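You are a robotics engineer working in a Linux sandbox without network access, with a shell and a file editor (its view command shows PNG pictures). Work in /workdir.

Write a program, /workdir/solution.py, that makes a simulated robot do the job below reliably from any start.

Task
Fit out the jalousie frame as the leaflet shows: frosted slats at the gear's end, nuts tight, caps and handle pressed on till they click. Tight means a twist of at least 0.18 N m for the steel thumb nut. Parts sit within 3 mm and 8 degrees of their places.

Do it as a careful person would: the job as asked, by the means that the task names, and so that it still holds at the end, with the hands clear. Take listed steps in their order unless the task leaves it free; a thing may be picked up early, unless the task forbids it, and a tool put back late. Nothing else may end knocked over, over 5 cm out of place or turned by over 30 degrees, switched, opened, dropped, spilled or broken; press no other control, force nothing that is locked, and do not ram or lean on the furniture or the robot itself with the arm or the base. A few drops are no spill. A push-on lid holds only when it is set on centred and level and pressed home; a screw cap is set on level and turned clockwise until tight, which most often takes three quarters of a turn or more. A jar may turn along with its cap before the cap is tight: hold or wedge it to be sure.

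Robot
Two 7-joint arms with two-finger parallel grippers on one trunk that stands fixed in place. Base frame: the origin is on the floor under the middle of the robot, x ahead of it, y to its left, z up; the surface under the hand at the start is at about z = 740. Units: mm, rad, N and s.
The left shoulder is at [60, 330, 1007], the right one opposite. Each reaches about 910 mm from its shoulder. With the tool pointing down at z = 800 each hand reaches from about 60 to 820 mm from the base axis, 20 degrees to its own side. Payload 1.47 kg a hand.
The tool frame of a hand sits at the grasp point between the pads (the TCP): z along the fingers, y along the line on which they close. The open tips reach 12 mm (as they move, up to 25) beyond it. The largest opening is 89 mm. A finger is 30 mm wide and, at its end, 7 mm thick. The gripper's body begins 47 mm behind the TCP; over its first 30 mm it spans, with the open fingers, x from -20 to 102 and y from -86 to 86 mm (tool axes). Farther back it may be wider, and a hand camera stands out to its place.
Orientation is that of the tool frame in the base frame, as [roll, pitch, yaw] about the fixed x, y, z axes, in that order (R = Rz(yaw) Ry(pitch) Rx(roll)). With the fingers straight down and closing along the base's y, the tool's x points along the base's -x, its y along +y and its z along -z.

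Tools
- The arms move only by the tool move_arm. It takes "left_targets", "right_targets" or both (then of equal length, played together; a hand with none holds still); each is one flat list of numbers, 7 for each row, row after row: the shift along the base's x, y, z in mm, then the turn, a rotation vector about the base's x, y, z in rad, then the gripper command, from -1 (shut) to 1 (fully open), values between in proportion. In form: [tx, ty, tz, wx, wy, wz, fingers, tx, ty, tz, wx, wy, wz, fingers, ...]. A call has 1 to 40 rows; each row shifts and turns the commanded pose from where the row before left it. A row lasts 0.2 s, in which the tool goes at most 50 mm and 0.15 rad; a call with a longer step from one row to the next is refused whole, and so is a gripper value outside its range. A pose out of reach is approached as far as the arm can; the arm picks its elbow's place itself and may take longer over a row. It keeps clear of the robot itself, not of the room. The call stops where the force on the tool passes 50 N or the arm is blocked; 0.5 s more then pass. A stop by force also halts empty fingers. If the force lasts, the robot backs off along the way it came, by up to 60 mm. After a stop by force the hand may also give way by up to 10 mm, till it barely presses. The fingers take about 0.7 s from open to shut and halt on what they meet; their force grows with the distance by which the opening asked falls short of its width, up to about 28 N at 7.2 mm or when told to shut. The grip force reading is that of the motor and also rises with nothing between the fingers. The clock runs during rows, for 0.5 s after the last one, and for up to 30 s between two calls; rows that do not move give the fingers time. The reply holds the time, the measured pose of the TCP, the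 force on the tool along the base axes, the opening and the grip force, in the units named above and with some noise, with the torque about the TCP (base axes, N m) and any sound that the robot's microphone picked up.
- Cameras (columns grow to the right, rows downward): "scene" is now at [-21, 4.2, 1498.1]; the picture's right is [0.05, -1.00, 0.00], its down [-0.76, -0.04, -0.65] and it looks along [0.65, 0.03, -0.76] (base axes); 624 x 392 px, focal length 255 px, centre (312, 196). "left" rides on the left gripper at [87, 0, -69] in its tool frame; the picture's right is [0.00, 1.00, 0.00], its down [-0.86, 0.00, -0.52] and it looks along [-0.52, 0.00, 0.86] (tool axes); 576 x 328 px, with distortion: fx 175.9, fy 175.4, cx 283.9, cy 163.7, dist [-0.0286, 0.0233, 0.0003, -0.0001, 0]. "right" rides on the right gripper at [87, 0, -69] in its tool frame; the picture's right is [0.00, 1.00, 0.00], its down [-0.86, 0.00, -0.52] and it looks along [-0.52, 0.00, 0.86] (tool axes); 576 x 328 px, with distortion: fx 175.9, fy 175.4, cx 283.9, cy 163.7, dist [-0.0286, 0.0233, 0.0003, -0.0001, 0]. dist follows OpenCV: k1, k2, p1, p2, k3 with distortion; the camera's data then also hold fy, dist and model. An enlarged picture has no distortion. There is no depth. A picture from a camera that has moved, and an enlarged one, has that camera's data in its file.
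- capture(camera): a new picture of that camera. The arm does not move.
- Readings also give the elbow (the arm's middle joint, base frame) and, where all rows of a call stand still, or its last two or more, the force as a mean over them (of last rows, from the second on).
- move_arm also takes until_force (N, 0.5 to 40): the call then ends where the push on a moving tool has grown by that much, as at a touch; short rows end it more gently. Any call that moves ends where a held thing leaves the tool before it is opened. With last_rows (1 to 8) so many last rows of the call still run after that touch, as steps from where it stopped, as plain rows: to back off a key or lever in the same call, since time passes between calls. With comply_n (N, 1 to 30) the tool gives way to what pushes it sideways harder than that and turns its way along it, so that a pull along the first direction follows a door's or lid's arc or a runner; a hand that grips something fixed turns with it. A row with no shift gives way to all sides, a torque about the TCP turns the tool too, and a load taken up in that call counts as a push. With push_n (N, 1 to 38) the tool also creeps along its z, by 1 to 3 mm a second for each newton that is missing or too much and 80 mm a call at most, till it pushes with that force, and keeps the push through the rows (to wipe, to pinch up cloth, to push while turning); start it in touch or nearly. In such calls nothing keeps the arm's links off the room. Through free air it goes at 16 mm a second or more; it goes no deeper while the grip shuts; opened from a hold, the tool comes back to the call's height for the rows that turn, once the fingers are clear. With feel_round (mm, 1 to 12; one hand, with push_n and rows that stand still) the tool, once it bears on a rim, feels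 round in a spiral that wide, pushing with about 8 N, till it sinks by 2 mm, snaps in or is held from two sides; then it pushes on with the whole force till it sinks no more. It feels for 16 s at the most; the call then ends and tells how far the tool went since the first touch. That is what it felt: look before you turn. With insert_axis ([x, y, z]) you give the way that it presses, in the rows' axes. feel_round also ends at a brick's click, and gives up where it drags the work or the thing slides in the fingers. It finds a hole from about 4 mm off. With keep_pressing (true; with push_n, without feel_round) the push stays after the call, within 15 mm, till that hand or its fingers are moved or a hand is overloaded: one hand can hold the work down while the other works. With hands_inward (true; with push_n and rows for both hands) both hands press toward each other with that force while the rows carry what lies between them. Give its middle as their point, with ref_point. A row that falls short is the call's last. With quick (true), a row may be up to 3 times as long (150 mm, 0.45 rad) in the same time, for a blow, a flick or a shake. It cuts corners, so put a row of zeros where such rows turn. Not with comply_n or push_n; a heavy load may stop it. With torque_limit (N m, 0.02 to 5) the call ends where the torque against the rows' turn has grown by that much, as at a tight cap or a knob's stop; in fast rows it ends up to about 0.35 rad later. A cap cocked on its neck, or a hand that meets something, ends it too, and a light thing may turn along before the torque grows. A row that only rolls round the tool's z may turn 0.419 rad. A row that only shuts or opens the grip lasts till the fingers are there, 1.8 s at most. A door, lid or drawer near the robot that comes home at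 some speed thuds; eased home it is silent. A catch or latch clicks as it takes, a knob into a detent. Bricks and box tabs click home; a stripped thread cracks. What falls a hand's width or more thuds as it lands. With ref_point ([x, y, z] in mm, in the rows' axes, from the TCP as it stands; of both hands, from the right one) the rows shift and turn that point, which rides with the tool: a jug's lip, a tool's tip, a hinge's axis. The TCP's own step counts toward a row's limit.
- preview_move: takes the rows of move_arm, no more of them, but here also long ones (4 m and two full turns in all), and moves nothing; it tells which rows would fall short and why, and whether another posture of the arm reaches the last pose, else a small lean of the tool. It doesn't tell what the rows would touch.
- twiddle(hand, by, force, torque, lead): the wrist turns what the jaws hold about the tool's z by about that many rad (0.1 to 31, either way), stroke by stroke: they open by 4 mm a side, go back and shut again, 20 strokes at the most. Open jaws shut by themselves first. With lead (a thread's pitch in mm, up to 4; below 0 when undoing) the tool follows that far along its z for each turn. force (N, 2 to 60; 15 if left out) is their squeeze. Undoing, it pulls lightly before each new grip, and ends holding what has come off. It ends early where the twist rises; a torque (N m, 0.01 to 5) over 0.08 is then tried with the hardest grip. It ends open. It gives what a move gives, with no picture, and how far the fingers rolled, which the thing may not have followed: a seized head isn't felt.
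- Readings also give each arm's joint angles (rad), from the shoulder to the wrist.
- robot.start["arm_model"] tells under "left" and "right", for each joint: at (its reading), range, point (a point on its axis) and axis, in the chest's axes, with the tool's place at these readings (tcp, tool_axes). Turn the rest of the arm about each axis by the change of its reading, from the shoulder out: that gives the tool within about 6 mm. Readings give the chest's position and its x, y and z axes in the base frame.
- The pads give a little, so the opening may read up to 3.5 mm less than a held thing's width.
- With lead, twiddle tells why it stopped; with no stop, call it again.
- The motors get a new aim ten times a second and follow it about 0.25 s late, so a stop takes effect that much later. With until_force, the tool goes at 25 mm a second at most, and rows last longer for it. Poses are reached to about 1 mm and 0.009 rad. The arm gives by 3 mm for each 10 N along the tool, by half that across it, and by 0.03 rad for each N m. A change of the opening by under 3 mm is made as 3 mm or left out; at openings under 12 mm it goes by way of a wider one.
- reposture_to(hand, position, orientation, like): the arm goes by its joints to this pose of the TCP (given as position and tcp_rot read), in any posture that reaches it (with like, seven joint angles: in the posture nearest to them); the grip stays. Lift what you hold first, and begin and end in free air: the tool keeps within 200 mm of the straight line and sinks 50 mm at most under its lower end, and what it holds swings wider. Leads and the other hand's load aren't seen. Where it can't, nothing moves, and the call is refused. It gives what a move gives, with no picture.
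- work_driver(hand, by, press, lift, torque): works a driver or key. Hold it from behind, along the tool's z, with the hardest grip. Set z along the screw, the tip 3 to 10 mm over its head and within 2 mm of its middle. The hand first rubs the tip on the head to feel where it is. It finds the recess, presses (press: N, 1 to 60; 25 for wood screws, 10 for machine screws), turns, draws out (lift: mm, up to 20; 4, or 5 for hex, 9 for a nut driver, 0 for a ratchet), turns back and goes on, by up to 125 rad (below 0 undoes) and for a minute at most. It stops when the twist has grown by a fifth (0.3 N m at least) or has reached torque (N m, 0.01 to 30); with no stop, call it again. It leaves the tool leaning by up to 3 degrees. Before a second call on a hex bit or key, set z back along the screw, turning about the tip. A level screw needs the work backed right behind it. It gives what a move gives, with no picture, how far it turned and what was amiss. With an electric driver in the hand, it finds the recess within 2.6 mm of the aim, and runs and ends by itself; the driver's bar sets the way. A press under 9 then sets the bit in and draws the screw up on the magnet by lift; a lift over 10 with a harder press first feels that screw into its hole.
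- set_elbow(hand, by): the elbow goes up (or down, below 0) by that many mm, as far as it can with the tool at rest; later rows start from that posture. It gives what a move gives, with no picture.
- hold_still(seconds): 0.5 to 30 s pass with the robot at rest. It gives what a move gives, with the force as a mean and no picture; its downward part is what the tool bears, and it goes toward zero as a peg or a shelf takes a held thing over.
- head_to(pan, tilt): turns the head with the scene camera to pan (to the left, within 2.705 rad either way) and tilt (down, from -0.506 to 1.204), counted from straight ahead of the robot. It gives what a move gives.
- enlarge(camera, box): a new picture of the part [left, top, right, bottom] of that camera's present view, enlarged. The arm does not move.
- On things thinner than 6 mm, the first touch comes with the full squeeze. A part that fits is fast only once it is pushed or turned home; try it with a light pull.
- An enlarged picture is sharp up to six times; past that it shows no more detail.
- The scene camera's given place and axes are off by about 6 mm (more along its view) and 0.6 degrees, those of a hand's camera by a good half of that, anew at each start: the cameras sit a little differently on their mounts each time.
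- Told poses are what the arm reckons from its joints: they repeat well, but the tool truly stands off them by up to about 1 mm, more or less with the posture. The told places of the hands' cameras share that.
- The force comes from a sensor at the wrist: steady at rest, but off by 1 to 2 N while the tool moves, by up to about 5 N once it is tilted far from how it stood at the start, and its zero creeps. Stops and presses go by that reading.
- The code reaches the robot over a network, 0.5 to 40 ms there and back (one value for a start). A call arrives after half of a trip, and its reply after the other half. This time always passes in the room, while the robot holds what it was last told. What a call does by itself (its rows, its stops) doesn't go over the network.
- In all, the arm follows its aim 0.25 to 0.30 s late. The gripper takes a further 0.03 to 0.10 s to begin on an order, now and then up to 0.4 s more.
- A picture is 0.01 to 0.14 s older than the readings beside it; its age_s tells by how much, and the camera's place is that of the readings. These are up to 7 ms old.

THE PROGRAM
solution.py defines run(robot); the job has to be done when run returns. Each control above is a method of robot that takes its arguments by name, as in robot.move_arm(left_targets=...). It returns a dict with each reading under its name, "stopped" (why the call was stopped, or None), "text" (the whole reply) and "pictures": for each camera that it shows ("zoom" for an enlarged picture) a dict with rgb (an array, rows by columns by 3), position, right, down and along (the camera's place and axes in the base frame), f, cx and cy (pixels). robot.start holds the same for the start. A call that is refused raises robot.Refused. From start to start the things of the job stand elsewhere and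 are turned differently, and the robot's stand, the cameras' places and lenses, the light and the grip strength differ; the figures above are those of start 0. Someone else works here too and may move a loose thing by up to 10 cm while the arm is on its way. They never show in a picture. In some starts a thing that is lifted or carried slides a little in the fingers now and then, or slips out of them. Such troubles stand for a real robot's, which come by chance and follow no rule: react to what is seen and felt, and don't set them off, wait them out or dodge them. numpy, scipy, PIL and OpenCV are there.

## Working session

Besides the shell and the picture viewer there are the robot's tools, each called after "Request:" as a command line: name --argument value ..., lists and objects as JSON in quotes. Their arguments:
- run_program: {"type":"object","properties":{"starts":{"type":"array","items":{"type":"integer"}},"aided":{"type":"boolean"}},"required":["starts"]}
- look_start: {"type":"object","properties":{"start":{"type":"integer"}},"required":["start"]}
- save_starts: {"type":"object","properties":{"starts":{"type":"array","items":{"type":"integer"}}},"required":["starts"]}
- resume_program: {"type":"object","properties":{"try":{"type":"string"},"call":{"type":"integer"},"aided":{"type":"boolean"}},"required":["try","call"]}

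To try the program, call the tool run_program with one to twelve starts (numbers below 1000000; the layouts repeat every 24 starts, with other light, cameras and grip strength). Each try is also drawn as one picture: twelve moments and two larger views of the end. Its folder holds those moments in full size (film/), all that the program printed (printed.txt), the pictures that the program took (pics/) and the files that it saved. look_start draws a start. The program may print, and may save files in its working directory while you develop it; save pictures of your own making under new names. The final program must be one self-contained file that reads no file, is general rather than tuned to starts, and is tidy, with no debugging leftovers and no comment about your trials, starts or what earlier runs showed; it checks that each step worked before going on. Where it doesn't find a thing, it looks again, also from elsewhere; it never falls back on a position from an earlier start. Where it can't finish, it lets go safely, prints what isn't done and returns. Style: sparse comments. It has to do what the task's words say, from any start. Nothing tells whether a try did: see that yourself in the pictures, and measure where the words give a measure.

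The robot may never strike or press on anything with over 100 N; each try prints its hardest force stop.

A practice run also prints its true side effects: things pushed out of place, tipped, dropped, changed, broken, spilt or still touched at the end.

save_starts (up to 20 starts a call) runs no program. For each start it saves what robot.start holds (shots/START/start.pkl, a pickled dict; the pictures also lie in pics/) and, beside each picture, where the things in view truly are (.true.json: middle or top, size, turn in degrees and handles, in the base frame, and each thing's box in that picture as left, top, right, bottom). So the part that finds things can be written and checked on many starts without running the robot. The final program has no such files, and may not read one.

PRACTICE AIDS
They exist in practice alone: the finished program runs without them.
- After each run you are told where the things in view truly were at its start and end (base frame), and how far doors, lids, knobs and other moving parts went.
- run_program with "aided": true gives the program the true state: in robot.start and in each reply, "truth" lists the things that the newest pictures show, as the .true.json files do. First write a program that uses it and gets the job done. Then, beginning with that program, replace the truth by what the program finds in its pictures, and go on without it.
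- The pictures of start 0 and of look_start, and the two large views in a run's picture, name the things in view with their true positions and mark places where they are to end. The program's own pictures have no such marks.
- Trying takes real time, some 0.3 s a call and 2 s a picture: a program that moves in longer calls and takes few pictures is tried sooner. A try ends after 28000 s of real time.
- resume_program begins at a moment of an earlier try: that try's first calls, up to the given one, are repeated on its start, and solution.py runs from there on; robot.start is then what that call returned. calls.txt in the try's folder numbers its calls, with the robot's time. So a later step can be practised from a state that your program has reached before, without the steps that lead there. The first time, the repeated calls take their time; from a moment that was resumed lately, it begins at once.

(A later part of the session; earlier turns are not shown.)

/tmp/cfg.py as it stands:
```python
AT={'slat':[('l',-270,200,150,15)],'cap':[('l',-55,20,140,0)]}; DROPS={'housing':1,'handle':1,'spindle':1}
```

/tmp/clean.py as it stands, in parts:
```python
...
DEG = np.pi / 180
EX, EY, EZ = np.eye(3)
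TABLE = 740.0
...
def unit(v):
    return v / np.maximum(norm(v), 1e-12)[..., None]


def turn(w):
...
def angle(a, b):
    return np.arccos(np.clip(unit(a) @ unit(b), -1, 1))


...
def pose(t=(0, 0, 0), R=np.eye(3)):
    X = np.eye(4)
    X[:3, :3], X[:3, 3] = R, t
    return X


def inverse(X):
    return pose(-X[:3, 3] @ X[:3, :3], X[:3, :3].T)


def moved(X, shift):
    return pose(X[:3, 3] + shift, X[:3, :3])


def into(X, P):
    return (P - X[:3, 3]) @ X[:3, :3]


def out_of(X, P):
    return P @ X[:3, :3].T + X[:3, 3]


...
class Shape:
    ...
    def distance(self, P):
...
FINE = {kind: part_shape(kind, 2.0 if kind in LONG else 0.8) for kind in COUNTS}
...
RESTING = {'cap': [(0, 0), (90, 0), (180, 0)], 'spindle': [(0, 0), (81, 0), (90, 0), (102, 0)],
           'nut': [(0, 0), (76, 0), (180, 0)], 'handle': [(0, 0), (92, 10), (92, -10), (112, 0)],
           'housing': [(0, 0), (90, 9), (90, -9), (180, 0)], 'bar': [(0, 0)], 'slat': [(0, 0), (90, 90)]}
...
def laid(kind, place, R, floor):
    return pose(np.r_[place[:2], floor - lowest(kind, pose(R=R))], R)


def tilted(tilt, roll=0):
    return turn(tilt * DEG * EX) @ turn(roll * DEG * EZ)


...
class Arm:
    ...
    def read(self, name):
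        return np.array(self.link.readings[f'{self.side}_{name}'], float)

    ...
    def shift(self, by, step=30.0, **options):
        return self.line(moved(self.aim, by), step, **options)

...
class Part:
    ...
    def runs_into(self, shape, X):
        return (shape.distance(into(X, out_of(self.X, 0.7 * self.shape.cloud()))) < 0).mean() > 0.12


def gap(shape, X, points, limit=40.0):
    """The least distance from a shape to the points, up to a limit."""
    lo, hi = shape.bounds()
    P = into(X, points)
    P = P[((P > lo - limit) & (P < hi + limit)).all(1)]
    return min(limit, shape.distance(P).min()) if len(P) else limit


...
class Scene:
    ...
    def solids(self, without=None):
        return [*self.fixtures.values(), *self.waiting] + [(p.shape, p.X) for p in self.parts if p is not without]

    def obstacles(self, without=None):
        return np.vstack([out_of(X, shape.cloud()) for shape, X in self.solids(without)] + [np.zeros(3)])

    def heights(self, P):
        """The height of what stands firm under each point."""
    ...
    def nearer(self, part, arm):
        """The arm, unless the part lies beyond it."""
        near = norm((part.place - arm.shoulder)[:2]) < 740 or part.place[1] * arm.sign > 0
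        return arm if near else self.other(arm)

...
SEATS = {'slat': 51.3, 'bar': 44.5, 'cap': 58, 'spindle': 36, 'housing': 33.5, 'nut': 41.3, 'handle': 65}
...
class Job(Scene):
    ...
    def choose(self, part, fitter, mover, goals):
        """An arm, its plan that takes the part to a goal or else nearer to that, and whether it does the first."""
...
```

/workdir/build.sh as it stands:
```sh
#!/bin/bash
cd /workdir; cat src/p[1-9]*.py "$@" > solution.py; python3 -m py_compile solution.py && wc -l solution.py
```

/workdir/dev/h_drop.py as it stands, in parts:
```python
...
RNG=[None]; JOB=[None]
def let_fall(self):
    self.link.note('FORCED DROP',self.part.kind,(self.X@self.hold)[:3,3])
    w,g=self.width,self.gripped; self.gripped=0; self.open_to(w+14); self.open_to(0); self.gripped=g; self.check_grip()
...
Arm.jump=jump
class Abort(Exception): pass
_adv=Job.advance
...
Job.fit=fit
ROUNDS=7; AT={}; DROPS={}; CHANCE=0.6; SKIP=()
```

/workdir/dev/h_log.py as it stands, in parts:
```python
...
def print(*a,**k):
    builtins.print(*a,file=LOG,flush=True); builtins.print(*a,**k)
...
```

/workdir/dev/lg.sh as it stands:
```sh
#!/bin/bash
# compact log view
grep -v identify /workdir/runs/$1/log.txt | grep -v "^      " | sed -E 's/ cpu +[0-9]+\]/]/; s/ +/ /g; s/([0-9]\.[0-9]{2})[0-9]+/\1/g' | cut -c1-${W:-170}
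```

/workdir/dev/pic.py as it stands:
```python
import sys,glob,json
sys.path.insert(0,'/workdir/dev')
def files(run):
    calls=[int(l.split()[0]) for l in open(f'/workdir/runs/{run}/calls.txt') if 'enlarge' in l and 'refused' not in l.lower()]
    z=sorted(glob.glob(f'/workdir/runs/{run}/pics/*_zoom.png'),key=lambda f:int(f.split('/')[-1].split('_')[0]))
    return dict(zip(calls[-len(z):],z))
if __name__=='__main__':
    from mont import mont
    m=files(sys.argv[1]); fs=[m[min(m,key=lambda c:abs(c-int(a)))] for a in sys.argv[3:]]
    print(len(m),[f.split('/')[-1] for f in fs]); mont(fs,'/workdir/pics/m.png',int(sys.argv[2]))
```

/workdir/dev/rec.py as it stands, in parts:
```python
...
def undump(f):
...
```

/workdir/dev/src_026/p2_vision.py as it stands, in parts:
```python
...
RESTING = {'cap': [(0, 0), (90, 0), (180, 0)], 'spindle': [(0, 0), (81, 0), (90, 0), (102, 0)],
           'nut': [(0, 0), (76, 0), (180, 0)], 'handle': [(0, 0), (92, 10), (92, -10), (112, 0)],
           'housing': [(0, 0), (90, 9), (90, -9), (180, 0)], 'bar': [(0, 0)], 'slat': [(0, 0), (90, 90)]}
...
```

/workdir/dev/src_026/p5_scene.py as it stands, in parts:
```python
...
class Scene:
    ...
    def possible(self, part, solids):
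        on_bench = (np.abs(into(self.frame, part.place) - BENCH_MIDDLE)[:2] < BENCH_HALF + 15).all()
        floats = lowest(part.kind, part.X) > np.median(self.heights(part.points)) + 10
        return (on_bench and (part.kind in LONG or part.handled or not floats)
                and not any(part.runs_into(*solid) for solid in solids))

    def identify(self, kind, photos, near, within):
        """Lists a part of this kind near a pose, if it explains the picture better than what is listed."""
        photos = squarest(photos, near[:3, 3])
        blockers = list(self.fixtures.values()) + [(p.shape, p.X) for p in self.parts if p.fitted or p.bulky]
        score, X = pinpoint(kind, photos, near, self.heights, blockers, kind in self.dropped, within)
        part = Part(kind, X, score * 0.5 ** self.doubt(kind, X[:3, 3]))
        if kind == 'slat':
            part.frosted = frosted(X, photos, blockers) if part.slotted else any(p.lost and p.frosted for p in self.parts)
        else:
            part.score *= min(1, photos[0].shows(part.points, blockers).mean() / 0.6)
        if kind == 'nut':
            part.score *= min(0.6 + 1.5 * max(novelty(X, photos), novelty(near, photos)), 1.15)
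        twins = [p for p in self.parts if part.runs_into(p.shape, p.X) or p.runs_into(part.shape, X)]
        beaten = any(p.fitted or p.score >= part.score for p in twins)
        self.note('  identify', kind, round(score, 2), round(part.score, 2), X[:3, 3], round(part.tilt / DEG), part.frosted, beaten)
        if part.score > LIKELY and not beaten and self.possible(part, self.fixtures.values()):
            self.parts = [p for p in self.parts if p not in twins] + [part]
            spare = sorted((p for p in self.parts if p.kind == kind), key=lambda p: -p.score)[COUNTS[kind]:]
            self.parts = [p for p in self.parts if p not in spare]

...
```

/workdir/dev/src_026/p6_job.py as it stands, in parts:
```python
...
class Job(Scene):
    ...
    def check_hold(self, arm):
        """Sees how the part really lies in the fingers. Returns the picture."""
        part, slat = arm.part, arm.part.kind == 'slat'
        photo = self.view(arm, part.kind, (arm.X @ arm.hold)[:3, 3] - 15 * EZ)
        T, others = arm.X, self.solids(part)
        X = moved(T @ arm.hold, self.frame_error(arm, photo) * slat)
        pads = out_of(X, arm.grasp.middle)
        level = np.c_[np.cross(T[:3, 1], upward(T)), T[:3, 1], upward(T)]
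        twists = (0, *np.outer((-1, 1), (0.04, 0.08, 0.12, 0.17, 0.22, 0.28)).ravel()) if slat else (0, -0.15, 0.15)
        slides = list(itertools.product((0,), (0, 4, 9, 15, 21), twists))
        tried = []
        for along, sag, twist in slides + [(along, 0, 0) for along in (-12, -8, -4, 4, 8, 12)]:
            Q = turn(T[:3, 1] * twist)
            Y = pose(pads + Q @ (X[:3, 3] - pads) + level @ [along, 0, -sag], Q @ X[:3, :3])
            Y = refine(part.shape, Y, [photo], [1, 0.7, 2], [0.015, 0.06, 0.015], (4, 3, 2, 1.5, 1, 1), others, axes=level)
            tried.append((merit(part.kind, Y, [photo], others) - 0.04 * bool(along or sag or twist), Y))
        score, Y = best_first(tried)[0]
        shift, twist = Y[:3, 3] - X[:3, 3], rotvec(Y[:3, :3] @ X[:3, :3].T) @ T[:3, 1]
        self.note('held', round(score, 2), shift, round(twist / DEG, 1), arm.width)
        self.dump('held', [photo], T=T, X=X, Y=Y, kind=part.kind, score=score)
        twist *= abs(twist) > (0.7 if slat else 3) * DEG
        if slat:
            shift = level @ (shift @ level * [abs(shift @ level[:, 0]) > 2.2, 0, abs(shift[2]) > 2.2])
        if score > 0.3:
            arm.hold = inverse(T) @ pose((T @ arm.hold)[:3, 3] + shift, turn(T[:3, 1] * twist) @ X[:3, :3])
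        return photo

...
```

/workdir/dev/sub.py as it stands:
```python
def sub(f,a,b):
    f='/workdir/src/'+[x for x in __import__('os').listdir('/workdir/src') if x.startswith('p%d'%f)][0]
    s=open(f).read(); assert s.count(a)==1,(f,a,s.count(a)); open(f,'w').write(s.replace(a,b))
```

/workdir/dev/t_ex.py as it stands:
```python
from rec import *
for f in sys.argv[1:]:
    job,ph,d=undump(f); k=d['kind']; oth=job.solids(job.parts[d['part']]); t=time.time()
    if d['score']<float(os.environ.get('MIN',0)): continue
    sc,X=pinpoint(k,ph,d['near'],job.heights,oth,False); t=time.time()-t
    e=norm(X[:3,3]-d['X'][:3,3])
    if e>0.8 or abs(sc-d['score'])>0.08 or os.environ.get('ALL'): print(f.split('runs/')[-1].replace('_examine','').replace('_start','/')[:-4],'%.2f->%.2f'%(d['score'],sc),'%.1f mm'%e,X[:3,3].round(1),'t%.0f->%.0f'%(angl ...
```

```bash
cd /workdir && cat > /tmp/e10.py <<'E'
from sub import sub
sub(2,"'handle': [(0, 0), (92, 10), (92, -10), (112, 0)],","'handle': [(0, 0), (92, 10), (92, -10), (112, 0), (180, 0)],")
sub(5,"""                and not any(part.runs_into(*solid) for solid in solids))""","""                and not any(part.runs_into(shape, X) for shape, X in solids if shape is not FINE['spindle']))""")
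sub(5,"""        twins = [p for p in self.parts if part.runs_into(p.shape, p.X) or p.runs_into(part.shape, X)]
""","""        twins = [p for p in self.parts if (part.runs_into(p.shape, p.X) or p.runs_into(part.shape, X))
                 and not (p.fitted and p.kind == 'spindle')]
""")
sub(6,"(0, 4, 9, 15, 21), twists","(0, 4, 9, 15, 21, 27, 33), twists")
E
PYTHONPATH=dev python3 /tmp/e10.py && ./build.sh dev/h_log.py; cat dev/ds.py | head -30; cat dev/t_gap1.py; cd dev; ALL=1 OMP_NUM_THREADS=1 python3 t_ex.py ../runs/028_start83/d*examine_handle.pkl 2>&1 | head -20
```

```text
2015 solution.py
import pickle, glob, sys, time, os
_src=''.join(open('/workdir/src/'+f).read() for f in sorted(os.listdir('/workdir/src')) if f.startswith('p') and f.endswith('.py'))
exec(compile(_src,'src','exec'))
sys.path.insert(0,'/workdir/dev')
from PIL import Image
np.set_printoptions(precision=2,suppress=True,linewidth=170)
def load(start):
    f=sorted(glob.glob(f'/workdir/runs/01[0-2]_start{start}/data.pkl'))[-1]
    d=pickle.load(open(f,'rb')); lens={c:Lens() for c in('left','right','scene')}
    for x in d['data']:
        p=dict(x['pic']); p['rgb']=cv2.imdecode(p['rgb'],1)
        x['ph']=Photo(p,lens[x['cam']],[(hand_outline(x['width']),x['X'])] if x['cam']!='scene' else [])
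    d['lens']=lens
    d['get']=lambda tag,cam=None:[x['ph'] for x in d['data'] if x['tag']==tag and cam in(None,x['cam'])]
    return d
def overlay(ph,items,scale=1.5,colour=(0,255,0)):
    im=cv2.resize(np.ascontiguousarray(ph.rgb),None,fx=scale,fy=scale,interpolation=cv2.INTER_CUBIC)
    for shape,X in items:
        P,T=shape.outline(into(X,ph.camera[:3,3])); P=out_of(X,P); P=P[ph.shows(P)]
        for u,v in ph.project(P): cv2.circle(im,(int(((u+.5)*scale-.5)*8),int(((v+.5)*scale-.5)*8)),4,colour,-1,cv2.LINE_AA,3)
    return im
def grid(ims,cols,out='/workdir/pics/m.png'):
    h=max(i.shape[0] for i in ims); w=max(i.shape[1] for i in ims); rows=(len(ims)+cols-1)//cols
    M=np.zeros((h*rows,w*cols,3),np.uint8)
    for k,i in enumerate(ims): M[k//cols*h:k//cols*h+i.shape[0],k%cols*w:k%cols*w+i.shape[1]]=i
    Image.fromarray(M).save(out)
NAMES={'worm spindle':'spindle','gear housing':'housing','keeper cap':'cap','steel thumb nut':'nut','tee handle':'handle','link bar':'bar','frosted glass slat':'slat','green glass slat':'slat'}
from rec import *
job,ph,d=undump(glob.glob('/workdir/runs/026_start9/d0507*')[0])
job.parts=[p for p in job.parts if p.fitted]
F=job.frame; kind=sys.argv[1]; rng=np.random.default_rng(int(sys.argv[2]))
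cases=[(d['X'])]*(kind=='cap')+[laid(kind,out_of(F,np.array([rng.choice([-60,0,60])+rng.uniform(-15,15),rng.uniform(-85,85),0.])),turn(rng.uniform(0,6.28)*EZ)@tilted(*RESTING[kind][rng.choice([0,1,1,1,2])]),TABLE) for _ in range(7)]
for X in cases:
    part=Part(kind,X); job.parts.append(part); t=time.time(); arm=job.left
    arm,f,final=job.choose(part,arm,arm,None)
    print(arm.side,into(F,part.place).round(),'t%.0f h%.0f'%(part.tilt/DEG,np.arctan2(X[1,2],X[0,2])/DEG),f and 'cost %.1f w%d lean %.0f yaw %.0f'%(f[0],f[1].width,angle(f[2].T[:3,2],-EZ)/DEG,np.arctan2(f[2].T[1,0],f[2].T[0,0])/DEG),'%.0fs'%(time.time()-t),flush=True)
    job.parts.remove(part)
028/83/d0058_handle 0.68->0.68 0.0 mm [ 715.9 -365.5  759. ] t116->116
028/83/d0752_handle 0.68->0.68 0.0 mm [ 715.8 -365.6  758.6] t116->116
028/83/d0772_handle 0.68->0.68 0.0 mm [ 711.5 -355.2  756.7] t92->92
028/83/d0806_handle 0.67->0.67 0.0 mm [ 711.4 -355.7  756.7] t92->92
028/83/d0837_handle 0.60->0.60 0.0 mm [ 554.2 -481.8  748. ] t92->92
028/83/d0868_handle 0.67->0.67 0.0 mm [ 554.6 -485.1  749.6] t112->112
028/83/d0893_handle 0.18->0.18 0.0 mm [ 590.3 -476.1  749.6] t112->112
028/83/d0917_handle 0.31->0.63 2.6 mm [ 576.7 -490.8  755.1] t6->180
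028/83/d0924_handle 0.25->0.25 0.0 mm [ 590.1 -146.3  807.6] t109->109
028/83/d0933_handle 0.27->0.61 13.8 mm [ 577.1 -490.6  755.1] t15->180
028/83/d0944_handle 0.12->0.12 0.0 mm [ 529.2 -249.7  756. ] t0->0
028/83/d0955_handle 0.15->0.15 0.0 mm [ 233.4 -324.4  748. ] t92->92
028/83/d0968_handle 0.29->0.29 0.0 mm [507.4 -22.8 772.6] t12->12
028/83/d0980_handle 0.25->0.25 0.0 mm [814.7  -6.2 760.2] t94->94
028/83/d0992_handle 0.28->0.28 0.0 mm [509.8 -23.3 775.8] t10->10
028/83/d1003_handle 0.23->0.21 32.7 mm [802.2 190.9 772.2] t92->177
028/83/d1026_handle 0.19->0.19 0.0 mm [239.5 734.3 748.4] t114->114
028/83/d1053_handle 0.15->0.15 0.0 mm [ 600.2 -156.   769.5] t99->99
028/83/d1060_handle 0.25->0.25 0.0 mm [ 541.4 -161.1  803.3] t94->94
028/83/d1089_handle 0.17->0.17 0.0 mm [ 291.8 -211.4  748. ] t92->92
```

```bash
cd /workdir && cat > dev/t_chain.py <<'E'
from rec import *
# planner coverage for parts dropped on the table near the frame
job,ph,d=undump(glob.glob('/workdir/runs/'+sys.argv[1]+'*')[0])
kind=sys.argv[2]; rng=np.random.default_rng(int(sys.argv[3])); N=int(sys.argv[4])
job.parts=[p for p in job.parts if p.fitted or p.kind!=kind]
F=job.frame; arm=job.right
x,y={'cap':(-90,-145),'spindle':(-85,-200),'housing':(-85,-200),'nut':(-45,-200),'handle':(-85,-200)}[kind]
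G=F@pose([x,y,SEATS[kind]],turn((kind=='handle')*np.pi/2*EZ)); goals=[(0,G)]
only=os.environ.get('ONLY')
n=0
while n<N:
    rest=RESTING[kind][int(only) if only else rng.integers(len(RESTING[kind]))]
    P=out_of(F,np.array([rng.uniform(-200,120),rng.uniform(-330,-150),0.]))
    X=laid(kind,P,turn(rng.uniform(0,6.28)*EZ)@tilted(*rest),TABLE); part=Part(kind,X)
    h=job.heights(part.points)
    if np.ptp(h)>1: continue
    part.X=moved(X,(h.max()-TABLE)*EZ)
    if min(s.distance(into(Y,part.points)).min() for s,Y in job.solids())<-0.3: continue
    near=gap(part.shape,part.X,job.obstacles()[job.obstacles()[:,2]>h.max()+2])
    if near>float(os.environ.get('NEAR',99)): continue
    n+=1; job.parts.append(part); t=time.time(); o=[str(into(F,part.place).round()),'gap %.0f'%near]
    for step in range(5):
        a,f,final=job.choose(part,arm,job.nearer(part,arm),goals)
        o.append('t%.0f:'%(part.tilt/DEG)+('NONE' if not f else '%s c%.0f w%d l%.0f/%.0f'%(a.side[0],f[0],f[1].width,angle(f[2].T[:3,2],-EZ)/DEG,angle(f[3].T[:3,2],-EZ)/DEG)))
        if final or not f: break
        Y=f[3].T@inverse(f[1].tool); ti=angle(Y[:3,2],EZ)/DEG
        r=min(RESTING[kind],key=lambda r:abs(r[0]-ti)+999*(r[0]==180 and ti<179))
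        ax=unit(np.cross(EZ,Y[:3,2])+1e-9*EX); part.X=laid(kind,Y[:3,3],turn(ax*(r[0]-ti)*DEG)@Y[:3,:3],TABLE)
    else: o.append('LOOP')
    print(*o,'%.0fs'%(time.time()-t),flush=True); job.parts.remove(part)
E
cd dev; export OMP_NUM_THREADS=1; (ONLY=4 timeout 500 python3 t_chain.py 028_start83/d0752 handle 1 5 > /tmp/a.txt 2>&1 &  NEAR=10 timeout 500 python3 t_chain.py 028_start83/d0752 handle 2 12 > /tmp/b.txt 2>&1; wait); cat /tmp/a.txt /tmp/b.txt
```

```text
[-191. -194.   15.] gap 28 t180:r c12 w16 l45/23 t112:r c8 w48 l42/70 9s
[-135. -283.   15.] gap 17 t180:r c13 w16 l40/28 t112:r c8 w48 l42/70 5s
[-110. -243.   15.] gap 10 t180:r c12 w16 l45/23 t112:r c8 w48 l42/70 5s
[ 108. -200.   15.] gap 31 t180:r c17 w16 l35/33 t112:r c8 w48 l42/70 5s
[  49. -220.   15.] gap 17 t180:r c13 w16 l40/28 t112:r c8 w48 l42/70 6s
[  -8. -199.    8.] gap 5 t92:r c17 w32 l5/5 t92:r c15 w16 l10/22 t112:r c8 w48 l42/70 19s
[-152. -252.   16.] gap 7 t0:r c2 w16 l5/5 0s
[  85. -190.    8.] gap 3 t92:r c14 w32 l15/5 t92:r c15 w16 l10/22 t112:r c8 w48 l42/70 12s
[  20. -230.    8.] gap 6 t92:r c15 w16 l10/22 t112:r c8 w48 l42/70 5s
[-133. -251.   15.] gap 3 t180:r c13 w16 l45/23 t112:r c8 w48 l42/70 5s
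[  54. -321.   17.] gap 9 t92:r c16 w16 l12/27 t112:r c8 w48 l42/70 6s
[-162. -156.    8.] gap 2 t92:r c11 w32 l15/5 t92:r c15 w16 l10/22 t112:r c8 w48 l42/70 11s
[   0. -205.   10.] gap 3 t112:r c12 w16 l2/2 t112:r c8 w48 l42/70 5s
[ 108. -327.   25.] gap 7 t0:r c2 w48 l5/5 0s
[-146. -302.    8.] gap 9 t92:r c15 w16 l10/22 t112:r c8 w48 l42/70 5s
[-126. -318.   15.] gap 4 t180:r c13 w16 l25/43 t112:r c8 w48 l42/70 6s
[-142. -276.    8.] gap 6 t92:r c15 w16 l10/22 t112:r c8 w48 l42/70 5s
```

```bash
cd /workdir/dev; export OMP_NUM_THREADS=1; ls ../runs/028_start83/ | grep examine | sed -n '10,18p'; (NEAR=6 timeout 560 python3 t_chain.py 028_start83/d0719 nut 1 22 > /tmp/a.txt 2>&1 &  NEAR=6 timeout 280 python3 t_chain.py 028_start83/d0655 housing 2 12 > /tmp/b.txt 2>&1; NEAR=6 timeout 280 python3 t_chain.py 028_start83/d0623 spindle 2 12 > /tmp/c.txt 2>&1; wait); cat /tmp/a.txt; echo; cat /tmp/b.txt; echo; cat /tmp/c.txt
```

```text
d0358_examine_bar.pkl
d0367_examine_cap.pkl
d0414_examine_cap.pkl
d0464_examine_cap.pkl
d0495_examine_cap.pkl
d0545_examine_cap.pkl
d0577_examine_cap.pkl
d0623_examine_spindle.pkl
d0655_examine_housing.pkl
[ 108. -233.   11.] gap 2 t76:r c7 w25 l34/45 t0:r c2 w25 l0/0 t0:r c2 w25 l0/0 t0:r c2 w25 l0/0 t0:r c2 w25 l0/0 LOOP 8s
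[ -22. -240.   11.] gap 1 t76:r c19 w25 l11/11 t76:r c3 w25 l31/45 t0:r c2 w25 l0/0 t0:r c2 w25 l0/0 t0:r c2 w25 l0/0 LOOP 20s
[-159. -185.   11.] gap 2 t76:r c3 w25 l31/45 t0:r c2 w25 l0/0 t0:r c2 w25 l0/0 t0:r c2 w25 l0/0 t0:r c2 w25 l0/0 LOOP 5s
[-144. -243.   16.] gap 6 t0:r c2 w25 l0/0 t0:r c2 w25 l0/0 t0:r c2 w25 l0/0 t0:r c2 w25 l0/0 t0:r c2 w25 l0/0 LOOP 8s
[  32. -174.   16.] gap 2 t0:r c3 w25 l0/0 t0:r c2 w25 l0/0 t0:r c2 w25 l0/0 t0:r c2 w25 l0/0 t0:r c2 w25 l0/0 LOOP 11s
[-101. -238.   16.] gap -0 t180:r c7 w15 l25/60 t76:r c3 w25 l31/45 t0:r c2 w25 l0/0 t0:r c2 w25 l0/0 t0:r c2 w25 l0/0 LOOP 9s
[ -65. -245.   11.] gap 3 t76:r c16 w25 l16/70 t0:r c2 w25 l0/0 t0:r c2 w25 l0/0 t0:r c2 w25 l0/0 t0:r c2 w25 l0/0 LOOP 9s
[ -16. -306.   25.] gap 0 t180:r c6 w15 l25/60 t76:r c3 w25 l31/45 t0:r c2 w25 l0/0 t0:r c2 w25 l0/0 t0:r c2 w25 l0/0 LOOP 8s
[-129. -300.   11.] gap 5 t76:r c3 w25 l26/50 t0:r c2 w25 l0/0 t0:r c2 w25 l0/0 t0:r c2 w25 l0/0 t0:r c2 w25 l0/0 LOOP 6s
[ 104. -289.   25.] gap 2 t180:r c6 w15 l70/15 t76:r c3 w25 l31/45 t0:r c2 w25 l0/0 t0:r c2 w25 l0/0 t0:r c2 w25 l0/0 LOOP 9s
[ -14. -183.   16.] gap 3 t0:r c4 w25 l5/5 t0:r c2 w25 l0/0 t0:r c2 w25 l0/0 t0:r c2 w25 l0/0 t0:r c2 w25 l0/0 LOOP 14s
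[-153. -175.   16.] gap 1 t180:r c8 w15 l25/60 t76:r c3 w25 l31/45 t0:r c2 w25 l0/0 t0:r c2 w25 l0/0 t0:r c2 w25 l0/0 LOOP 10s
[  79. -174.   16.] gap 1 t0:r c3 w25 l10/10 t0:r c2 w25 l0/0 t0:r c2 w25 l0/0 t0:r c2 w25 l0/0 t0:r c2 w25 l0/0 LOOP 10s
[  62. -295.   20.] gap 6 t76:r c4 w25 l31/45 t0:r c2 w25 l0/0 t0:r c2 w25 l0/0 t0:r c2 w25 l0/0 t0:r c2 w25 l0/0 LOOP 7s
[  28. -173.   16.] gap 1 t0:r c4 w25 l0/0 t0:r c2 w25 l0/0 t0:r c2 w25 l0/0 t0:r c2 w25 l0/0 t0:r c2 w25 l0/0 LOOP 15s
[ -52. -282.   25.] gap 1 t180:r c6 w15 l25/60 t76:r c3 w25 l31/45 t0:r c2 w25 l0/0 t0:r c2 w25 l0/0 t0:r c2 w25 l0/0 LOOP 9s
[  68. -328.   25.] gap 5 t180:r c6 w15 l25/60 t76:r c3 w25 l31/45 t0:r c2 w25 l0/0 t0:r c2 w25 l0/0 t0:r c2 w25 l0/0 LOOP 8s
[-157. -185.   16.] gap 5 t0:r c2 w25 l5/5 t0:r c2 w25 l0/0 t0:r c2 w25 l0/0 t0:r c2 w25 l0/0 t0:r c2 w25 l0/0 LOOP 10s
[  26. -232.   11.] gap 6 t76:r c5 w25 l1/75 t0:r c2 w25 l0/0 t0:r c2 w25 l0/0 t0:r c2 w25 l0/0 t0:r c2 w25 l0/0 LOOP 6s
[-125. -257.   16.] gap 4 t180:r c6 w15 l25/60 t76:r c3 w25 l31/45 t0:r c2 w25 l0/0 t0:r c2 w25 l0/0 t0:r c2 w25 l0/0 LOOP 7s
[ 105. -182.   11.] gap 3 t76:r c10 w15 l9/9 t76:r c3 w25 l31/45 t0:r c2 w25 l0/0 t0:r c2 w25 l0/0 t0:r c2 w25 l0/0 LOOP 7s
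[ 107. -289.   25.] gap 5 t180:r c6 w15 l45/30 t76:r c3 w25 l31/45 t0:r c2 w25 l0/0 t0:r c2 w25 l0/0 t0:r c2 w25 l0/0 LOOP 9s

[  20. -230.   17.] gap 5 t90:r c7 w34 l60/30 4s
[-172. -245.   17.] gap 2 t90:r c9 w34 l70/20 0s
[  92. -197.   13.] gap 0 t0:r c3 w34 l15/15 1s
[  24. -279.   26.] gap 4 t90:r c9 w34 l22/70 t0:r c1 w34 l0/0 2s
[-165. -253.   13.] gap 5 t0:r c2 w34 l0/0 0s
[ 109. -178.   13.] gap 2 t180:NONE 5s
[ 116. -198.   17.] gap 6 t90:NONE 6s
[  -1. -229.   13.] gap 3 t180:r c22 w34 l35/77 t90:r c4 w34 l60/30 3s
[-188. -251.   17.] gap 4 t90:r c7 w34 l65/25 0s
[  34. -321.   26.] gap 3 t90:r c11 w34 l55/35 0s
[-192. -163.   13.] gap 2 t0:r c1 w34 l0/0 0s
[  33. -200.   13.] gap 4 t0:r c2 w34 l0/0 0s

[ -77. -250.    9.] gap 4 t90:r c20 w56 l30/0 t90:r c8 w8 l65/25 17s
[-101. -248.    9.] gap 5 t90:r c19 w56 l30/0 t90:r c8 w8 l65/25 11s
[  94. -183.   10.] gap 6 t102:r c20 w18 l45/55 t90:r c8 w8 l65/25 9s
[-124. -299.   11.] gap 1 t81:r c7 w8 l56/25 1s
[-137. -321.   11.] gap 6 t81:r c6 w18 l16/65 3s
[ -55. -303.   20.] gap 0 t81:r c9 w8 l57/25 2s
[-161. -249.    9.] gap 5 t90:r c10 w18 l0/0 t90:r c8 w8 l65/25 10s
[ 111. -313.   19.] gap 5 t102:r c16 w8 l13/25 t90:r c8 w8 l65/25 11s
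[-154. -182.    9.] gap 4 t90:r c17 w56 l0/0 t90:r c8 w8 l65/25 11s
[-169. -161.    9.] gap 1 t90:r c10 w18 l0/0 t90:r c8 w8 l65/25 10s
[-141. -286.   11.] gap 4 t81:r c5 w8 l56/25 3s
[  65. -312.   19.] gap 1 t102:r c14 w18 l15/10 t90:r c8 w8 l65/25 11s
```

```bash
cd /workdir && python3 - <<'E'
s=open('dev/h_drop.py').read()
s=s.replace("class Abort","""_ch=Job.check_hold
def check_hold(self,arm):
    p=arm.part
    if RNG[0] is not None and SEATDROPS.get(p.kind,0)>0 and RNG[0].random()<SEATCHANCE:
        SEATDROPS[p.kind]-=1; arm.shift(np.r_[RNG[0].uniform(-5,5,2),RNG[0].uniform(0,30)]); let_fall(arm)
    return _ch(self,arm)
Job.check_hold=check_hold
class Abort""").replace("ROUNDS=7;","SEATDROPS={}; SEATCHANCE=0.5; ROUNDS=7;")
open('dev/h_drop.py','w').write(s)
E
echo "DROPS={'cap':2,'nut':1,'handle':1,'housing':1,'spindle':1,'bar':1}; CHANCE=0.45; SEATDROPS={'cap':1,'nut':1,'handle':1,'housing':1,'spindle':1,'bar':1}; SEATCHANCE=0.45; ROUNDS=9" > /tmp/cfg.py; ./build.sh dev/h_log.py dev/h_drop.py /tmp/cfg.py
```

```text
2066 solution.py
```

Request:
run_program --starts '[96,109,102,103]'

```text
start 96: the program ran to its end; ended at 2574 s after 1373 calls; force stops 0; side effects: none; picture: runs/029_start96/film.png
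truly, at the start (base frame, mm): frosted glass slat middle [623.0, 419.0, 789.0], turned -92.0 degrees; frosted glass slat middle [723.0, 416.0, 789.0], turned -92.0 degrees; green glass slat middle [573.0, 420.0, 789.0], turned -92.0 degrees; green glass slat middle [673.0, 418.0, 789.0], turned -92.0 degrees; link bar middle [625.0, -187.0, 760.0], turned -86.0 degrees; link bar middle [629.0, -239.0, 760.0], turned -86.0 degrees; worm spindle middle [726.0, -412.0, 768.0], turned -57.0 degrees; gear housing middle [794.0, -238.0, 758.0], turned -139.0 degrees; keeper cap middle [555.0, -296.0, 758.0], turned -86.0 degrees; keeper cap middle [513.0, -299.0, 758.0], turned -86.0 degrees; keeper cap middle [651.0, -465.0, 749.0], turned 167.0 degrees; keeper cap middle [487.0, -453.0, 749.0], turned -136.0 degrees; steel thumb nut middle [598.0, -293.0, 765.0], turned -86.0 degrees; steel thumb nut middle [695.0, -326.0, 760.0], turned -20.0 degrees; tee handle middle [894.0, -311.0, 750.0], turned 169.0 degrees; slat holder middle [648.0, 418.0, 761.0], turned -92.0 degrees
truly, at the end (base frame, mm): frosted glass slat middle [565.0, 75.0, 792.0], turned 90.0 degrees; frosted glass slat middle [624.0, 76.0, 791.0], turned 90.0 degrees; green glass slat middle [746.0, 76.0, 791.0], turned 90.0 degrees; green glass slat middle [685.0, 76.0, 792.0], turned 90.0 degrees; link bar middle [655.0, -70.0, 784.0], turned -90.0 degrees; link bar middle [656.0, 220.0, 784.0], turned -90.0 degrees; worm spindle middle [570.0, -125.0, 776.0], turned -116.0 degrees; gear housing middle [571.0, -125.0, 773.0], turned -90.0 degrees; keeper cap middle [745.0, 220.0, 798.0], turned -112.0 degrees; keeper cap middle [544.0, 174.0, 749.0], turned -12.0 degrees; keeper cap middle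 [745.0, -70.0, 798.0], turned -92.0 degrees; keeper cap middle [565.0, -70.0, 798.0], turned -73.0 degrees; steel thumb nut middle [530.0, -125.0, 781.0], turned 140.0 degrees; steel thumb nut middle [610.0, -125.0, 781.0], turned -92.0 degrees; tee handle middle [570.0, -125.0, 806.0], turned -90.0 degrees
Trying again: the bar has slipped.
Trying again: the bar has slipped.
Trying again: the cap has slipped.
Trying again: the cap is not where it was.
Trying again: the cap has slipped.
Trying again: the cap is not where it was.
Trying again: the cap has slipped.
Trying again: there is no way to reach the cap.
Trying again: there is no way to reach the cap.
Trying again: there is no way to reach the cap.
Trying again: there is no way to reach the cap.
Trying again: there is no way to reach the cap.
Trying again: there is no way to reach the cap.
Trying again: there is no way to reach the cap.
STEP FAILED cap 
Trying again: the nut has slipped.
Trying again: the nut is not where it was.
Trying again: the nut has slipped.
Trying again: the nut is not where it was.
Trying again: the handle has slipped.
Trying again: the handle has slipped.
The jalousie is fitted out.

start 109: the program ran to its end; ended at 3166 s after 1757 calls; force stops 0; side effects: none; picture: runs/029_start109/film.png
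truly, at the start (base frame, mm): frosted glass slat middle [708.0, 482.0, 789.0], turned -66.0 degrees; frosted glass slat middle [800.0, 523.0, 789.0], turned -66.0 degrees; green glass slat middle [663.0, 462.0, 789.0], turned -66.0 degrees; green glass slat middle [754.0, 503.0, 789.0], turned -66.0 degrees; link bar middle [735.0, -167.0, 760.0], turned -90.0 degrees; link bar middle [735.0, -219.0, 760.0], turned -90.0 degrees; worm spindle middle [762.0, -413.0, 768.0], turned -176.0 degrees; gear housing middle [810.0, -100.0, 753.0], turned -89.0 degrees; keeper cap middle [654.0, -285.0, 758.0], turned -18.0 degrees; keeper cap middle [577.0, -225.0, 749.0], turned -112.0 degrees; keeper cap middle [635.0, -433.0, 749.0], turned -24.0 degrees; keeper cap middle [543.0, -368.0, 749.0], turned -172.0 degrees; steel thumb nut middle [700.0, -270.0, 765.0], turned -90.0 degrees; steel thumb nut middle [685.0, -419.0, 751.0], turned -179.0 degrees; tee handle middle [741.0, -331.0, 757.0], turned 60.0 degrees
truly, at the end (base frame, mm): frosted glass slat middle [615.0, 125.0, 791.0], turned -90.0 degrees; frosted glass slat middle [676.0, 124.0, 791.0], turned 90.0 degrees; green glass slat middle [735.0, 124.0, 791.0], turned 90.0 degrees; green glass slat middle [795.0, 125.0, 791.0], turned -90.0 degrees; link bar middle [706.0, -20.0, 784.0], turned -90.0 degrees; link bar middle [705.0, 269.0, 784.0], turned -90.0 degrees; worm spindle middle [442.0, -384.0, 749.0], turned 156.0 degrees; gear housing middle [620.0, -75.0, 773.0], turned 90.0 degrees; keeper cap middle [615.0, 270.0, 798.0], turned 58.0 degrees; keeper cap middle [795.0, -20.0, 798.0], turned -67.0 degrees; keeper cap middle [615.0, -20.0, 798.0], turned 22.0 degrees; keeper cap middle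 [795.0, 270.0, 798.0], turned -55.0 degrees; steel thumb nut middle [660.0, -75.0, 781.0], turned -41.0 degrees; steel thumb nut middle [580.0, -75.0, 781.0], turned 176.0 degrees; tee handle middle [621.0, -75.0, 803.0], turned 90.0 degrees
Trying again: the bar has slipped.
Trying again: the bar has slipped.
Trying again: the cap has slipped.
Trying again: the cap has slipped.
Trying again: the cap has slipped.
Trying again: the spindle has slipped.
Trying again: the spindle has slipped.
STEP FAILED spindle the spindle is nowhere to be seen
Trying again: the housing has slipped.
Trying again: the housing is not where it was.
Trying again: the handle was missed.
Trying again: the handle has slipped.
Trying again: the handle has slipped.
Trying again: the handle is not where it was.
STEP FAILED handle 
The jalousie is fitted out.

start 102: the program ran to its end; ended at 5891 s after 2380 calls; force stops 0; side effects: vent case on the floor; picture: runs/029_start102/film.png
truly, at the start (base frame, mm): frosted glass slat middle [644.0, 335.0, 789.0], turned -78.0 degrees; frosted glass slat middle [742.0, 356.0, 789.0], turned -78.0 degrees; green glass slat middle [595.0, 324.0, 789.0], turned -78.0 degrees; green glass slat middle [693.0, 345.0, 789.0], turned -78.0 degrees; link bar middle [685.0, -267.0, 760.0], turned -90.0 degrees; link bar middle [685.0, -319.0, 760.0], turned -90.0 degrees; worm spindle middle [520.0, -240.0, 749.0], turned -172.0 degrees; gear housing middle [830.0, -515.0, 753.0], turned -152.0 degrees; keeper cap middle [419.0, -310.0, 749.0], turned -28.0 degrees; keeper cap middle [516.0, -397.0, 749.0], turned 118.0 degrees; steel thumb nut middle [649.0, -390.0, 761.0], turned 65.0 degrees; steel thumb nut middle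 [631.0, -500.0, 751.0], turned 176.0 degrees; tee handle middle [745.0, -494.0, 750.0], turned -166.0 degrees
truly, at the end (base frame, mm): frosted glass slat middle [565.0, 25.0, 791.0], turned -90.0 degrees; frosted glass slat middle [625.0, 25.0, 791.0], turned -90.0 degrees; green glass slat middle [684.0, 24.0, 791.0], turned 90.0 degrees; green glass slat middle [744.0, 24.0, 791.0], turned 90.0 degrees; link bar middle [669.0, -158.0, 763.0], turned 0.0 degrees; link bar middle [654.0, 170.0, 784.0], turned 90.0 degrees; worm spindle middle [292.0, -520.0, 749.0], turned 95.0 degrees; keeper cap middle [674.0, -199.0, 749.0], turned -63.0 degrees; keeper cap middle [565.0, -120.0, 798.0], turned 32.0 degrees; keeper cap middle [565.0, 170.0, 798.0], turned 113.0 degrees; steel thumb nut middle [530.0, -175.0, 781.0], turned 128.0 degrees; steel thumb nut middle [610.0, -175.0, 781.0], turned 85.0 degrees; tee handle middle [585.0, -186.0, 783.0], turned -116.0 degrees
Trying again: the bar has slipped.
Trying again: there is no way to reach the bar.
Trying again: the bar is not where it was.
Trying again: the bar is not where it was.
Trying again: the bar is not where it was.
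Trying again: the bar is not where it was.
Trying again: the bar is not where it was.
Trying again: the bar is not where it was.
Trying again: the bar is not where it was.
STEP FAILED bar 
Trying again: the cap has slipped.
Trying again: the cap is not where it was.
Trying again: the cap has moved.
Trying again: the cap was missed.
Trying again: the cap was missed.
Trying again: the cap was missed.
Trying again: the cap was missed.
Trying again: the cap was missed.
Trying again: the cap was missed.
STEP FAILED cap 
Trying again: the cap has slipped.
Trying again: the cap has slipped.
Trying again: the spindle has slipped.
Trying again: the spindle has slipped.
Trying again: the housing has slipped.
Trying again: the housing is not where it was.
STEP FAILED housing the housing is nowhere to be seen
Trying again: reposture_to was refused: it found no way there; nothing moved.
Trying again: the nut has slipped.
Trying again: the handle has slipped.
Trying again: the handle has slipped.
Trying again: the handle is not where it was.
STEP FAILED handle the handle is nowhere to be seen
The jalousie is fitted out.

start 103: the program ran to its end; ended at 2452 s after 1197 calls; force stops 0; side effects: none; picture: runs/029_start103/film.png
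truly, at the start (base frame, mm): frosted glass slat middle [731.0, 430.0, 789.0], turned -117.0 degrees; frosted glass slat middle [820.0, 385.0, 789.0], turned -117.0 degrees; green glass slat middle [686.0, 453.0, 789.0], turned -117.0 degrees; green glass slat middle [775.0, 408.0, 789.0], turned -117.0 degrees; link bar middle [685.0, -220.0, 760.0], turned -87.0 degrees; link bar middle [685.0, -269.0, 760.0], turned -90.0 degrees; worm spindle middle [582.0, -185.0, 751.0], turned -9.0 degrees; gear housing middle [926.0, -246.0, 753.0], turned 40.0 degrees; keeper cap middle [607.0, -320.0, 758.0], turned -90.0 degrees; keeper cap middle [408.0, -171.0, 749.0], turned 162.0 degrees; keeper cap middle [666.0, -460.0, 749.0], turned -104.0 degrees; keeper cap middle [437.0, -424.0, 749.0], turned 116.0 degrees; steel thumb nut middle [650.0, -320.0, 765.0], turned -90.0 degrees; steel thumb nut middle [683.0, -503.0, 751.0], turned 156.0 degrees; tee handle middle [767.0, -457.0, 750.0], turned -143.0 degrees; fittings board middle [685.0, -295.0, 751.0], turned -90.0 degrees
truly, at the end (base frame, mm): frosted glass slat middle [565.0, 76.0, 791.0], turned 90.0 degrees; frosted glass slat middle [625.0, 76.0, 791.0], turned 90.0 degrees; green glass slat middle [744.0, 76.0, 791.0], turned 90.0 degrees; green glass slat middle [685.0, 74.0, 792.0], turned 90.0 degrees; link bar middle [655.0, -70.0, 784.0], turned -90.0 degrees; link bar middle [655.0, 220.0, 784.0], turned 90.0 degrees; worm spindle middle [569.0, -125.0, 776.0], turned 112.0 degrees; gear housing middle [569.0, -125.0, 773.0], turned 90.0 degrees; keeper cap middle [565.0, -70.0, 798.0], turned -154.0 degrees; steel thumb nut middle [610.0, -125.0, 781.0], turned -84.0 degrees; steel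 thumb nut middle [530.0, -125.0, 781.0], turned -57.0 degrees; tee handle middle [569.0, -125.0, 806.0], turned 90.0 degrees
Trying again: the bar has slipped.
Trying again: the cap has slipped.
Trying again: the cap is not where it was.
Trying again: there is no way to reach the cap.
Trying again: there is no way to reach the cap.
Trying again: there is no way to reach the cap.
Trying again: the cap has slipped.
Trying again: there is no way to reach the cap.
STEP FAILED cap 
STEP FAILED cap the cap is nowhere to be seen
Trying again: the housing has slipped.
Trying again: the housing has slipped.
Trying again: the housing has slipped.
Trying again: the nut has slipped.
Trying again: the nut has slipped.
Trying again: the handle has slipped.
Trying again: the handle has slipped.
The jalousie is fitted out.
```

```bash
cd /workdir; echo "### 103"; W=190 dev/lg.sh 029_start103 | sed -n '/===== left cap 90/,/===== right spindle/p' | grep -v "hover\|load\|down \|grip " | head -70
```

```text
### 103
[ 727.0 403] ===== left cap 90 145
[ 735.1 411] examine cap 0.75 [ 665.09 -459.2 749. ] [-1.15 -0.48 0. ] 0.0
[ 735.1 411] plan cap right stage cost 1.6 leans 0/0 w 15 slack 18/11 [ 0. 0. 19.08] [0. 0. 1.] [394.31 -4.76 769.08] [ 0. 0. -1.]
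[ 759.2 428] held 0.64 [-0.73 -0.35 0.21] 0.0 14.7
[ 781.0 443] examine cap 0.86 [394.48 -2.53 749. ] [ 0.04 1.92 -0.26] 0.0
[ 781.0 443] plan cap left final cost 2.6 leans 0/0 w 15 slack 18/11 [ 0. 0. 19.08] [0. 0. 1.] [744.08 221.15 817.95] [ 0. 0. -1.]
[ 804.2 457] FORCED DROP cap [547.67 36.12 905.91]
[ 805.5 458] < move_arm {} | heard: thud
Trying again: the cap has slipped.
[ 818.1 469] examine cap 0.01 [545.02 35.94 753.49] [-2.25 0.43 4.4 ] 3.2
Trying again: the cap is not where it was.
[ 822.9 483] fixture rack 0.76 [748.23 420.18 740.06] -26.64
[ 822.9 485] survey 
[ 870.9 510] examine cap 0.63 [548.85 -37.86 749. ] [ 16.81 4.02 -38.41] 0.0
Trying again: there is no way to reach the cap.
[ 906.4 516] examine cap 0.71 [549.05 -38.01 749. ] [ 0.2 -0.16 -0. ] 0.0
Trying again: there is no way to reach the cap.
[ 940.6 532] survey 
[ 951.6 539] examine cap 0.67 [548.91 -37.88 749. ] [-0.14 0.14 0. ] 0.0
Trying again: there is no way to reach the cap.
[ 990.1 547] examine cap 0.75 [ 436.14 -423.78 749. ] [-1.07 0. 0. ] 0.0
[ 990.1 547] plan cap right stage cost 1.6 leans 0/0 w 15 slack 18/11 [ 0. 0. 19.08] [0. 0. 1.] [394.31 -4.76 769.08] [ 0. 0. -1.]
[1014.4 564] held 0.64 [-0.75 0.18 0.34] -0.0 14.7
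[1033.4 578] examine cap 0.86 [394.5 -2.46 749. ] [-0.16 1.88 -0.34] 0.0
[1033.4 578] plan cap left final cost 2.6 leans 0/0 w 15 slack 18/11 [ 0. 0. 19.08] [0. 0. 1.] [744.08 221.15 817.95] [ 0. 0. -1.]
[1057.1 592] FORCED DROP cap [707.69 178.23 895.91]
[1059.2 593] < move_arm {} | heard: thud
Trying again: the cap has slipped.
[1071.8 604] examine cap 0.81 [706.73 178.35 749. ] [-1.15 -0.87 -0.03] 0.0
Trying again: there is no way to reach the cap.
[1105.0 620] survey 
STEP FAILED cap 
[1105.0 620] ===== left cap -90 145
STEP FAILED cap the cap is nowhere to be seen
[1105.0 620] ===== right spindle -85.0 -200.0
```

```bash
cd /workdir && echo "### 96"; W=190 dev/lg.sh 029_start96 | sed -n '/===== left cap -90/,/===== right spindle/p' | grep -v "hover\|load\|down \|grip " | head -16; echo "### 109"; W=190 dev/lg.sh 029_start109 | sed -n '/===== right spindle/,/===== right housing/p' | grep -v "hover\|load\|down \|grip " | head -40; grep "identify spindle" runs/029_start109/log.txt | cut -c1-120 | tail -30
```

```text
### 96
[1101.6 672] ===== left cap -90 145
[1113.7 681] examine cap 0.77 [ 513.86 -299.26 757.71] [ 1.36 -0.72 0. ] 0.0
[1113.7 681] plan cap right stage cost 2.3 leans 0/0 w 15 slack 18/11 [ 0. 0. 19.08] [0. 0. 1.] [395.04 -4.23 769.08] [ 0. 0. -1.]
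[1138.2 698] held 0.65 [-0.21 0.54 0.25] -0.1 14.8
[1160.1 713] examine cap 0.82 [394.72 -2.33 749. ] [-0.88 1.5 0.22] 0.0
[1160.1 713] plan cap left final cost 2.4 leans 0/0 w 15 slack 18/11 [ 0. 0. 19.08] [0. 0. 1.] [564.47 221.24 818.02] [-0. -0. -1.]
[1182.8 727] FORCED DROP cap [544.63 175.78 891. ]
[1184.2 728] < move_arm {} | heard: thud
Trying again: the cap has slipped.
[1197.7 739] examine cap 0.8 [543.5 175.24 749. ] [-0.83 -0.23 -0.03] 0.0
Trying again: there is no way to reach the cap.
[1231.5 755] survey 
[1243.4 762] examine cap 0.73 [543.14 175.37 749. ] [-0.36 0.13 -0. ] 0.0
Trying again: there is no way to reach the cap.
[1279.3 769] examine cap 0.85 [543.39 175.29 749. ] [ 0.26 -0.09 0. ] 0.0
Trying again: there is no way to reach the cap.
### 109
[1325.0 766] ===== right spindle -85.0 -200.0
[1335.1 774] examine spindle 0.95 [ 762.15 -412.88 768. ] [-0.38 0.52 0. ] 0.0
[1335.1 774] plan spindle right final cost 1.5 leans 5/5 w 18 slack 18/11 [-0. 0. 19.1] [ 0. 0. -2.] [618.49 -74.54 792.96] [ 0.08 -0.02 -1. ]
[1361.1 789] FORCED DROP spindle [623.34 -70.07 821.31]
Trying again: the spindle has slipped.
[1369.0 796] check 0.0 [-0.01 0.03 0.54] [ 0.05 -0.04 0. ]
[1376.7 803] examine spindle 0.74 [643.61 -58.16 768.83] [ 19.6 11.51 -19.11] 90.0
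[1386.0 809] examine spindle 0.75 [643.6 -58.19 768.83] [-0.01 -0.03 -0. ] 90.0
[1386.0 809] plan spindle right stage cost 14.8 leans 0/0 w 18 slack 7/11 [11. 0. 21.1] [ 0. 0. -2.] [ 564.8 -421.93 770. ] [-0. 0. -1.]
[1422.1 826] held 0.86 [ 0.1 -0.58 0.77] 0.3 17.7
[1440.6 840] examine spindle 0.71 [ 566.61 -434.1 748.9 ] [ 1.27 0.52 -0.57] 90.0
[1440.6 840] plan spindle right final cost 8.1 leans 65/25 w 8 slack 18/11 [-11. 0. 20.87] [ 0. 0. 16.] [629.48 -91.25 806.2 ] [-0.21 0.37 -0.91]
[1468.3 854] FORCED DROP spindle [ 585.17 -373.47 838.08]
Trying again: the spindle has slipped.
[1478.3 875] survey 
[1563.9 940] survey 
[1637.9 1003] survey 
STEP FAILED spindle the spindle is nowhere to be seen
[1725.4 1057] ===== right housing -85.0 -200.0
[1488.2 879 cpu 460]   identify spindle 0.07 0.07 [783.83 250.18 839.81] 81 False False
[1495.0 882 cpu 461]   identify spindle 0.24 0.13 [667.73 354.77 763.1 ] 81 False False
[1502.1 888 cpu 463]   identify spindle 0.16 0.04 [675.05 369.51 751.14] 81 False False
[1511.8 893 cpu 465]   identify spindle 0.09 0.09 [852.65  13.06 764.92] 78 False False
[1511.8 893 cpu 465]   identify spindle 0.0 0.0 [837.07 167.04 797.08] 172 False False
[1511.8 893 cpu 466]   identify spindle 0.09 0.09 [853.45 168.5  784.87] 4 False False
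[1527.0 903 cpu 468]   identify spindle 0.13 0.13 [468.96 821.17 751.14] 81 False False
[1527.0 903 cpu 469]   identify spindle 0.17 0.17 [483.7  797.96 767.99] 8 False False
[1527.0 903 cpu 469]   identify spindle 0.15 0.15 [483.34 798.61 767.98] 7 False False
[1527.0 903 cpu 470]   identify spindle 0.14 0.14 [482.74 798.96 767.99] 6 False False
[1533.2 906 cpu 471]   identify spindle 0.05 0.05 [547.95  50.84 767.53] 106 False False
[1540.4 910 cpu 473]   identify spindle 0.05 0.05 [552.57  24.64 766.88] 102 False False
[1540.4 910 cpu 474]   identify spindle 0.06 0.06 [548.54  24.7  765.08] 99 False False
[1572.0 943 cpu 479]   identify spindle 0.0 0.0 [840.25  89.9  797.13] 0 False False
[1572.0 943 cpu 480]   identify spindle 0.03 0.03 [857.08  69.54 784.91] 7 False False
[1576.9 946 cpu 481]   identify spindle 0.2 0.14 [678.74 334.34 791.01] 102 False False
[1583.7 952 cpu 483]   identify spindle 0.15 0.15 [672.85 359.5  761.92] 102 False False
[1591.8 956 cpu 484]   identify spindle 0.0 0.0 [837.01 176.51 797.1 ] 172 False False
[1604.9 966 cpu 485]   identify spindle 0.15 0.15 [483.9  798.9  767.97] 7 False False
[1604.9 966 cpu 485]   identify spindle 0.2 0.2 [484.76 799.63 767.98] 169 False False
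[1604.9 966 cpu 487]   identify spindle 0.26 0.26 [476.34 809.96 749.95] 102 False False
[1616.7 973 cpu 488]   identify spindle 0.06 0.06 [547.14  33.2  768.06] 81 False False
[1647.5 1009 cpu 495]   identify spindle 0.27 0.2 [675.41 359.35 761.92] 102 False False
[1668.3 1021 cpu 496]   identify spindle 0.1 0.1 [852.57  13.13 764.98] 78 False False
[1668.3 1021 cpu 497]   identify spindle 0.0 0.0 [837.2  132.3  797.09] 172 False False
[1676.4 1025 cpu 498]   identify spindle 0.03 0.03 [856.88  64.82 784.89] 174 False False
[1676.4 1025 cpu 499]   identify spindle 0.06 0.06 [855.29  74.26 765.83] 85 False False
[1684.7 1029 cpu 500]   identify spindle 0.07 0.07 [548.47  12.01 768.06] 81 False False
[1702.9 1041 cpu 502]   identify spindle 0.16 0.16 [472.92 813.54 748.9 ] 90 False False
[1702.9 1041 cpu 503]   identify spindle 0.12 0.12 [481.63 802.77 768.  ] 170 False False
```

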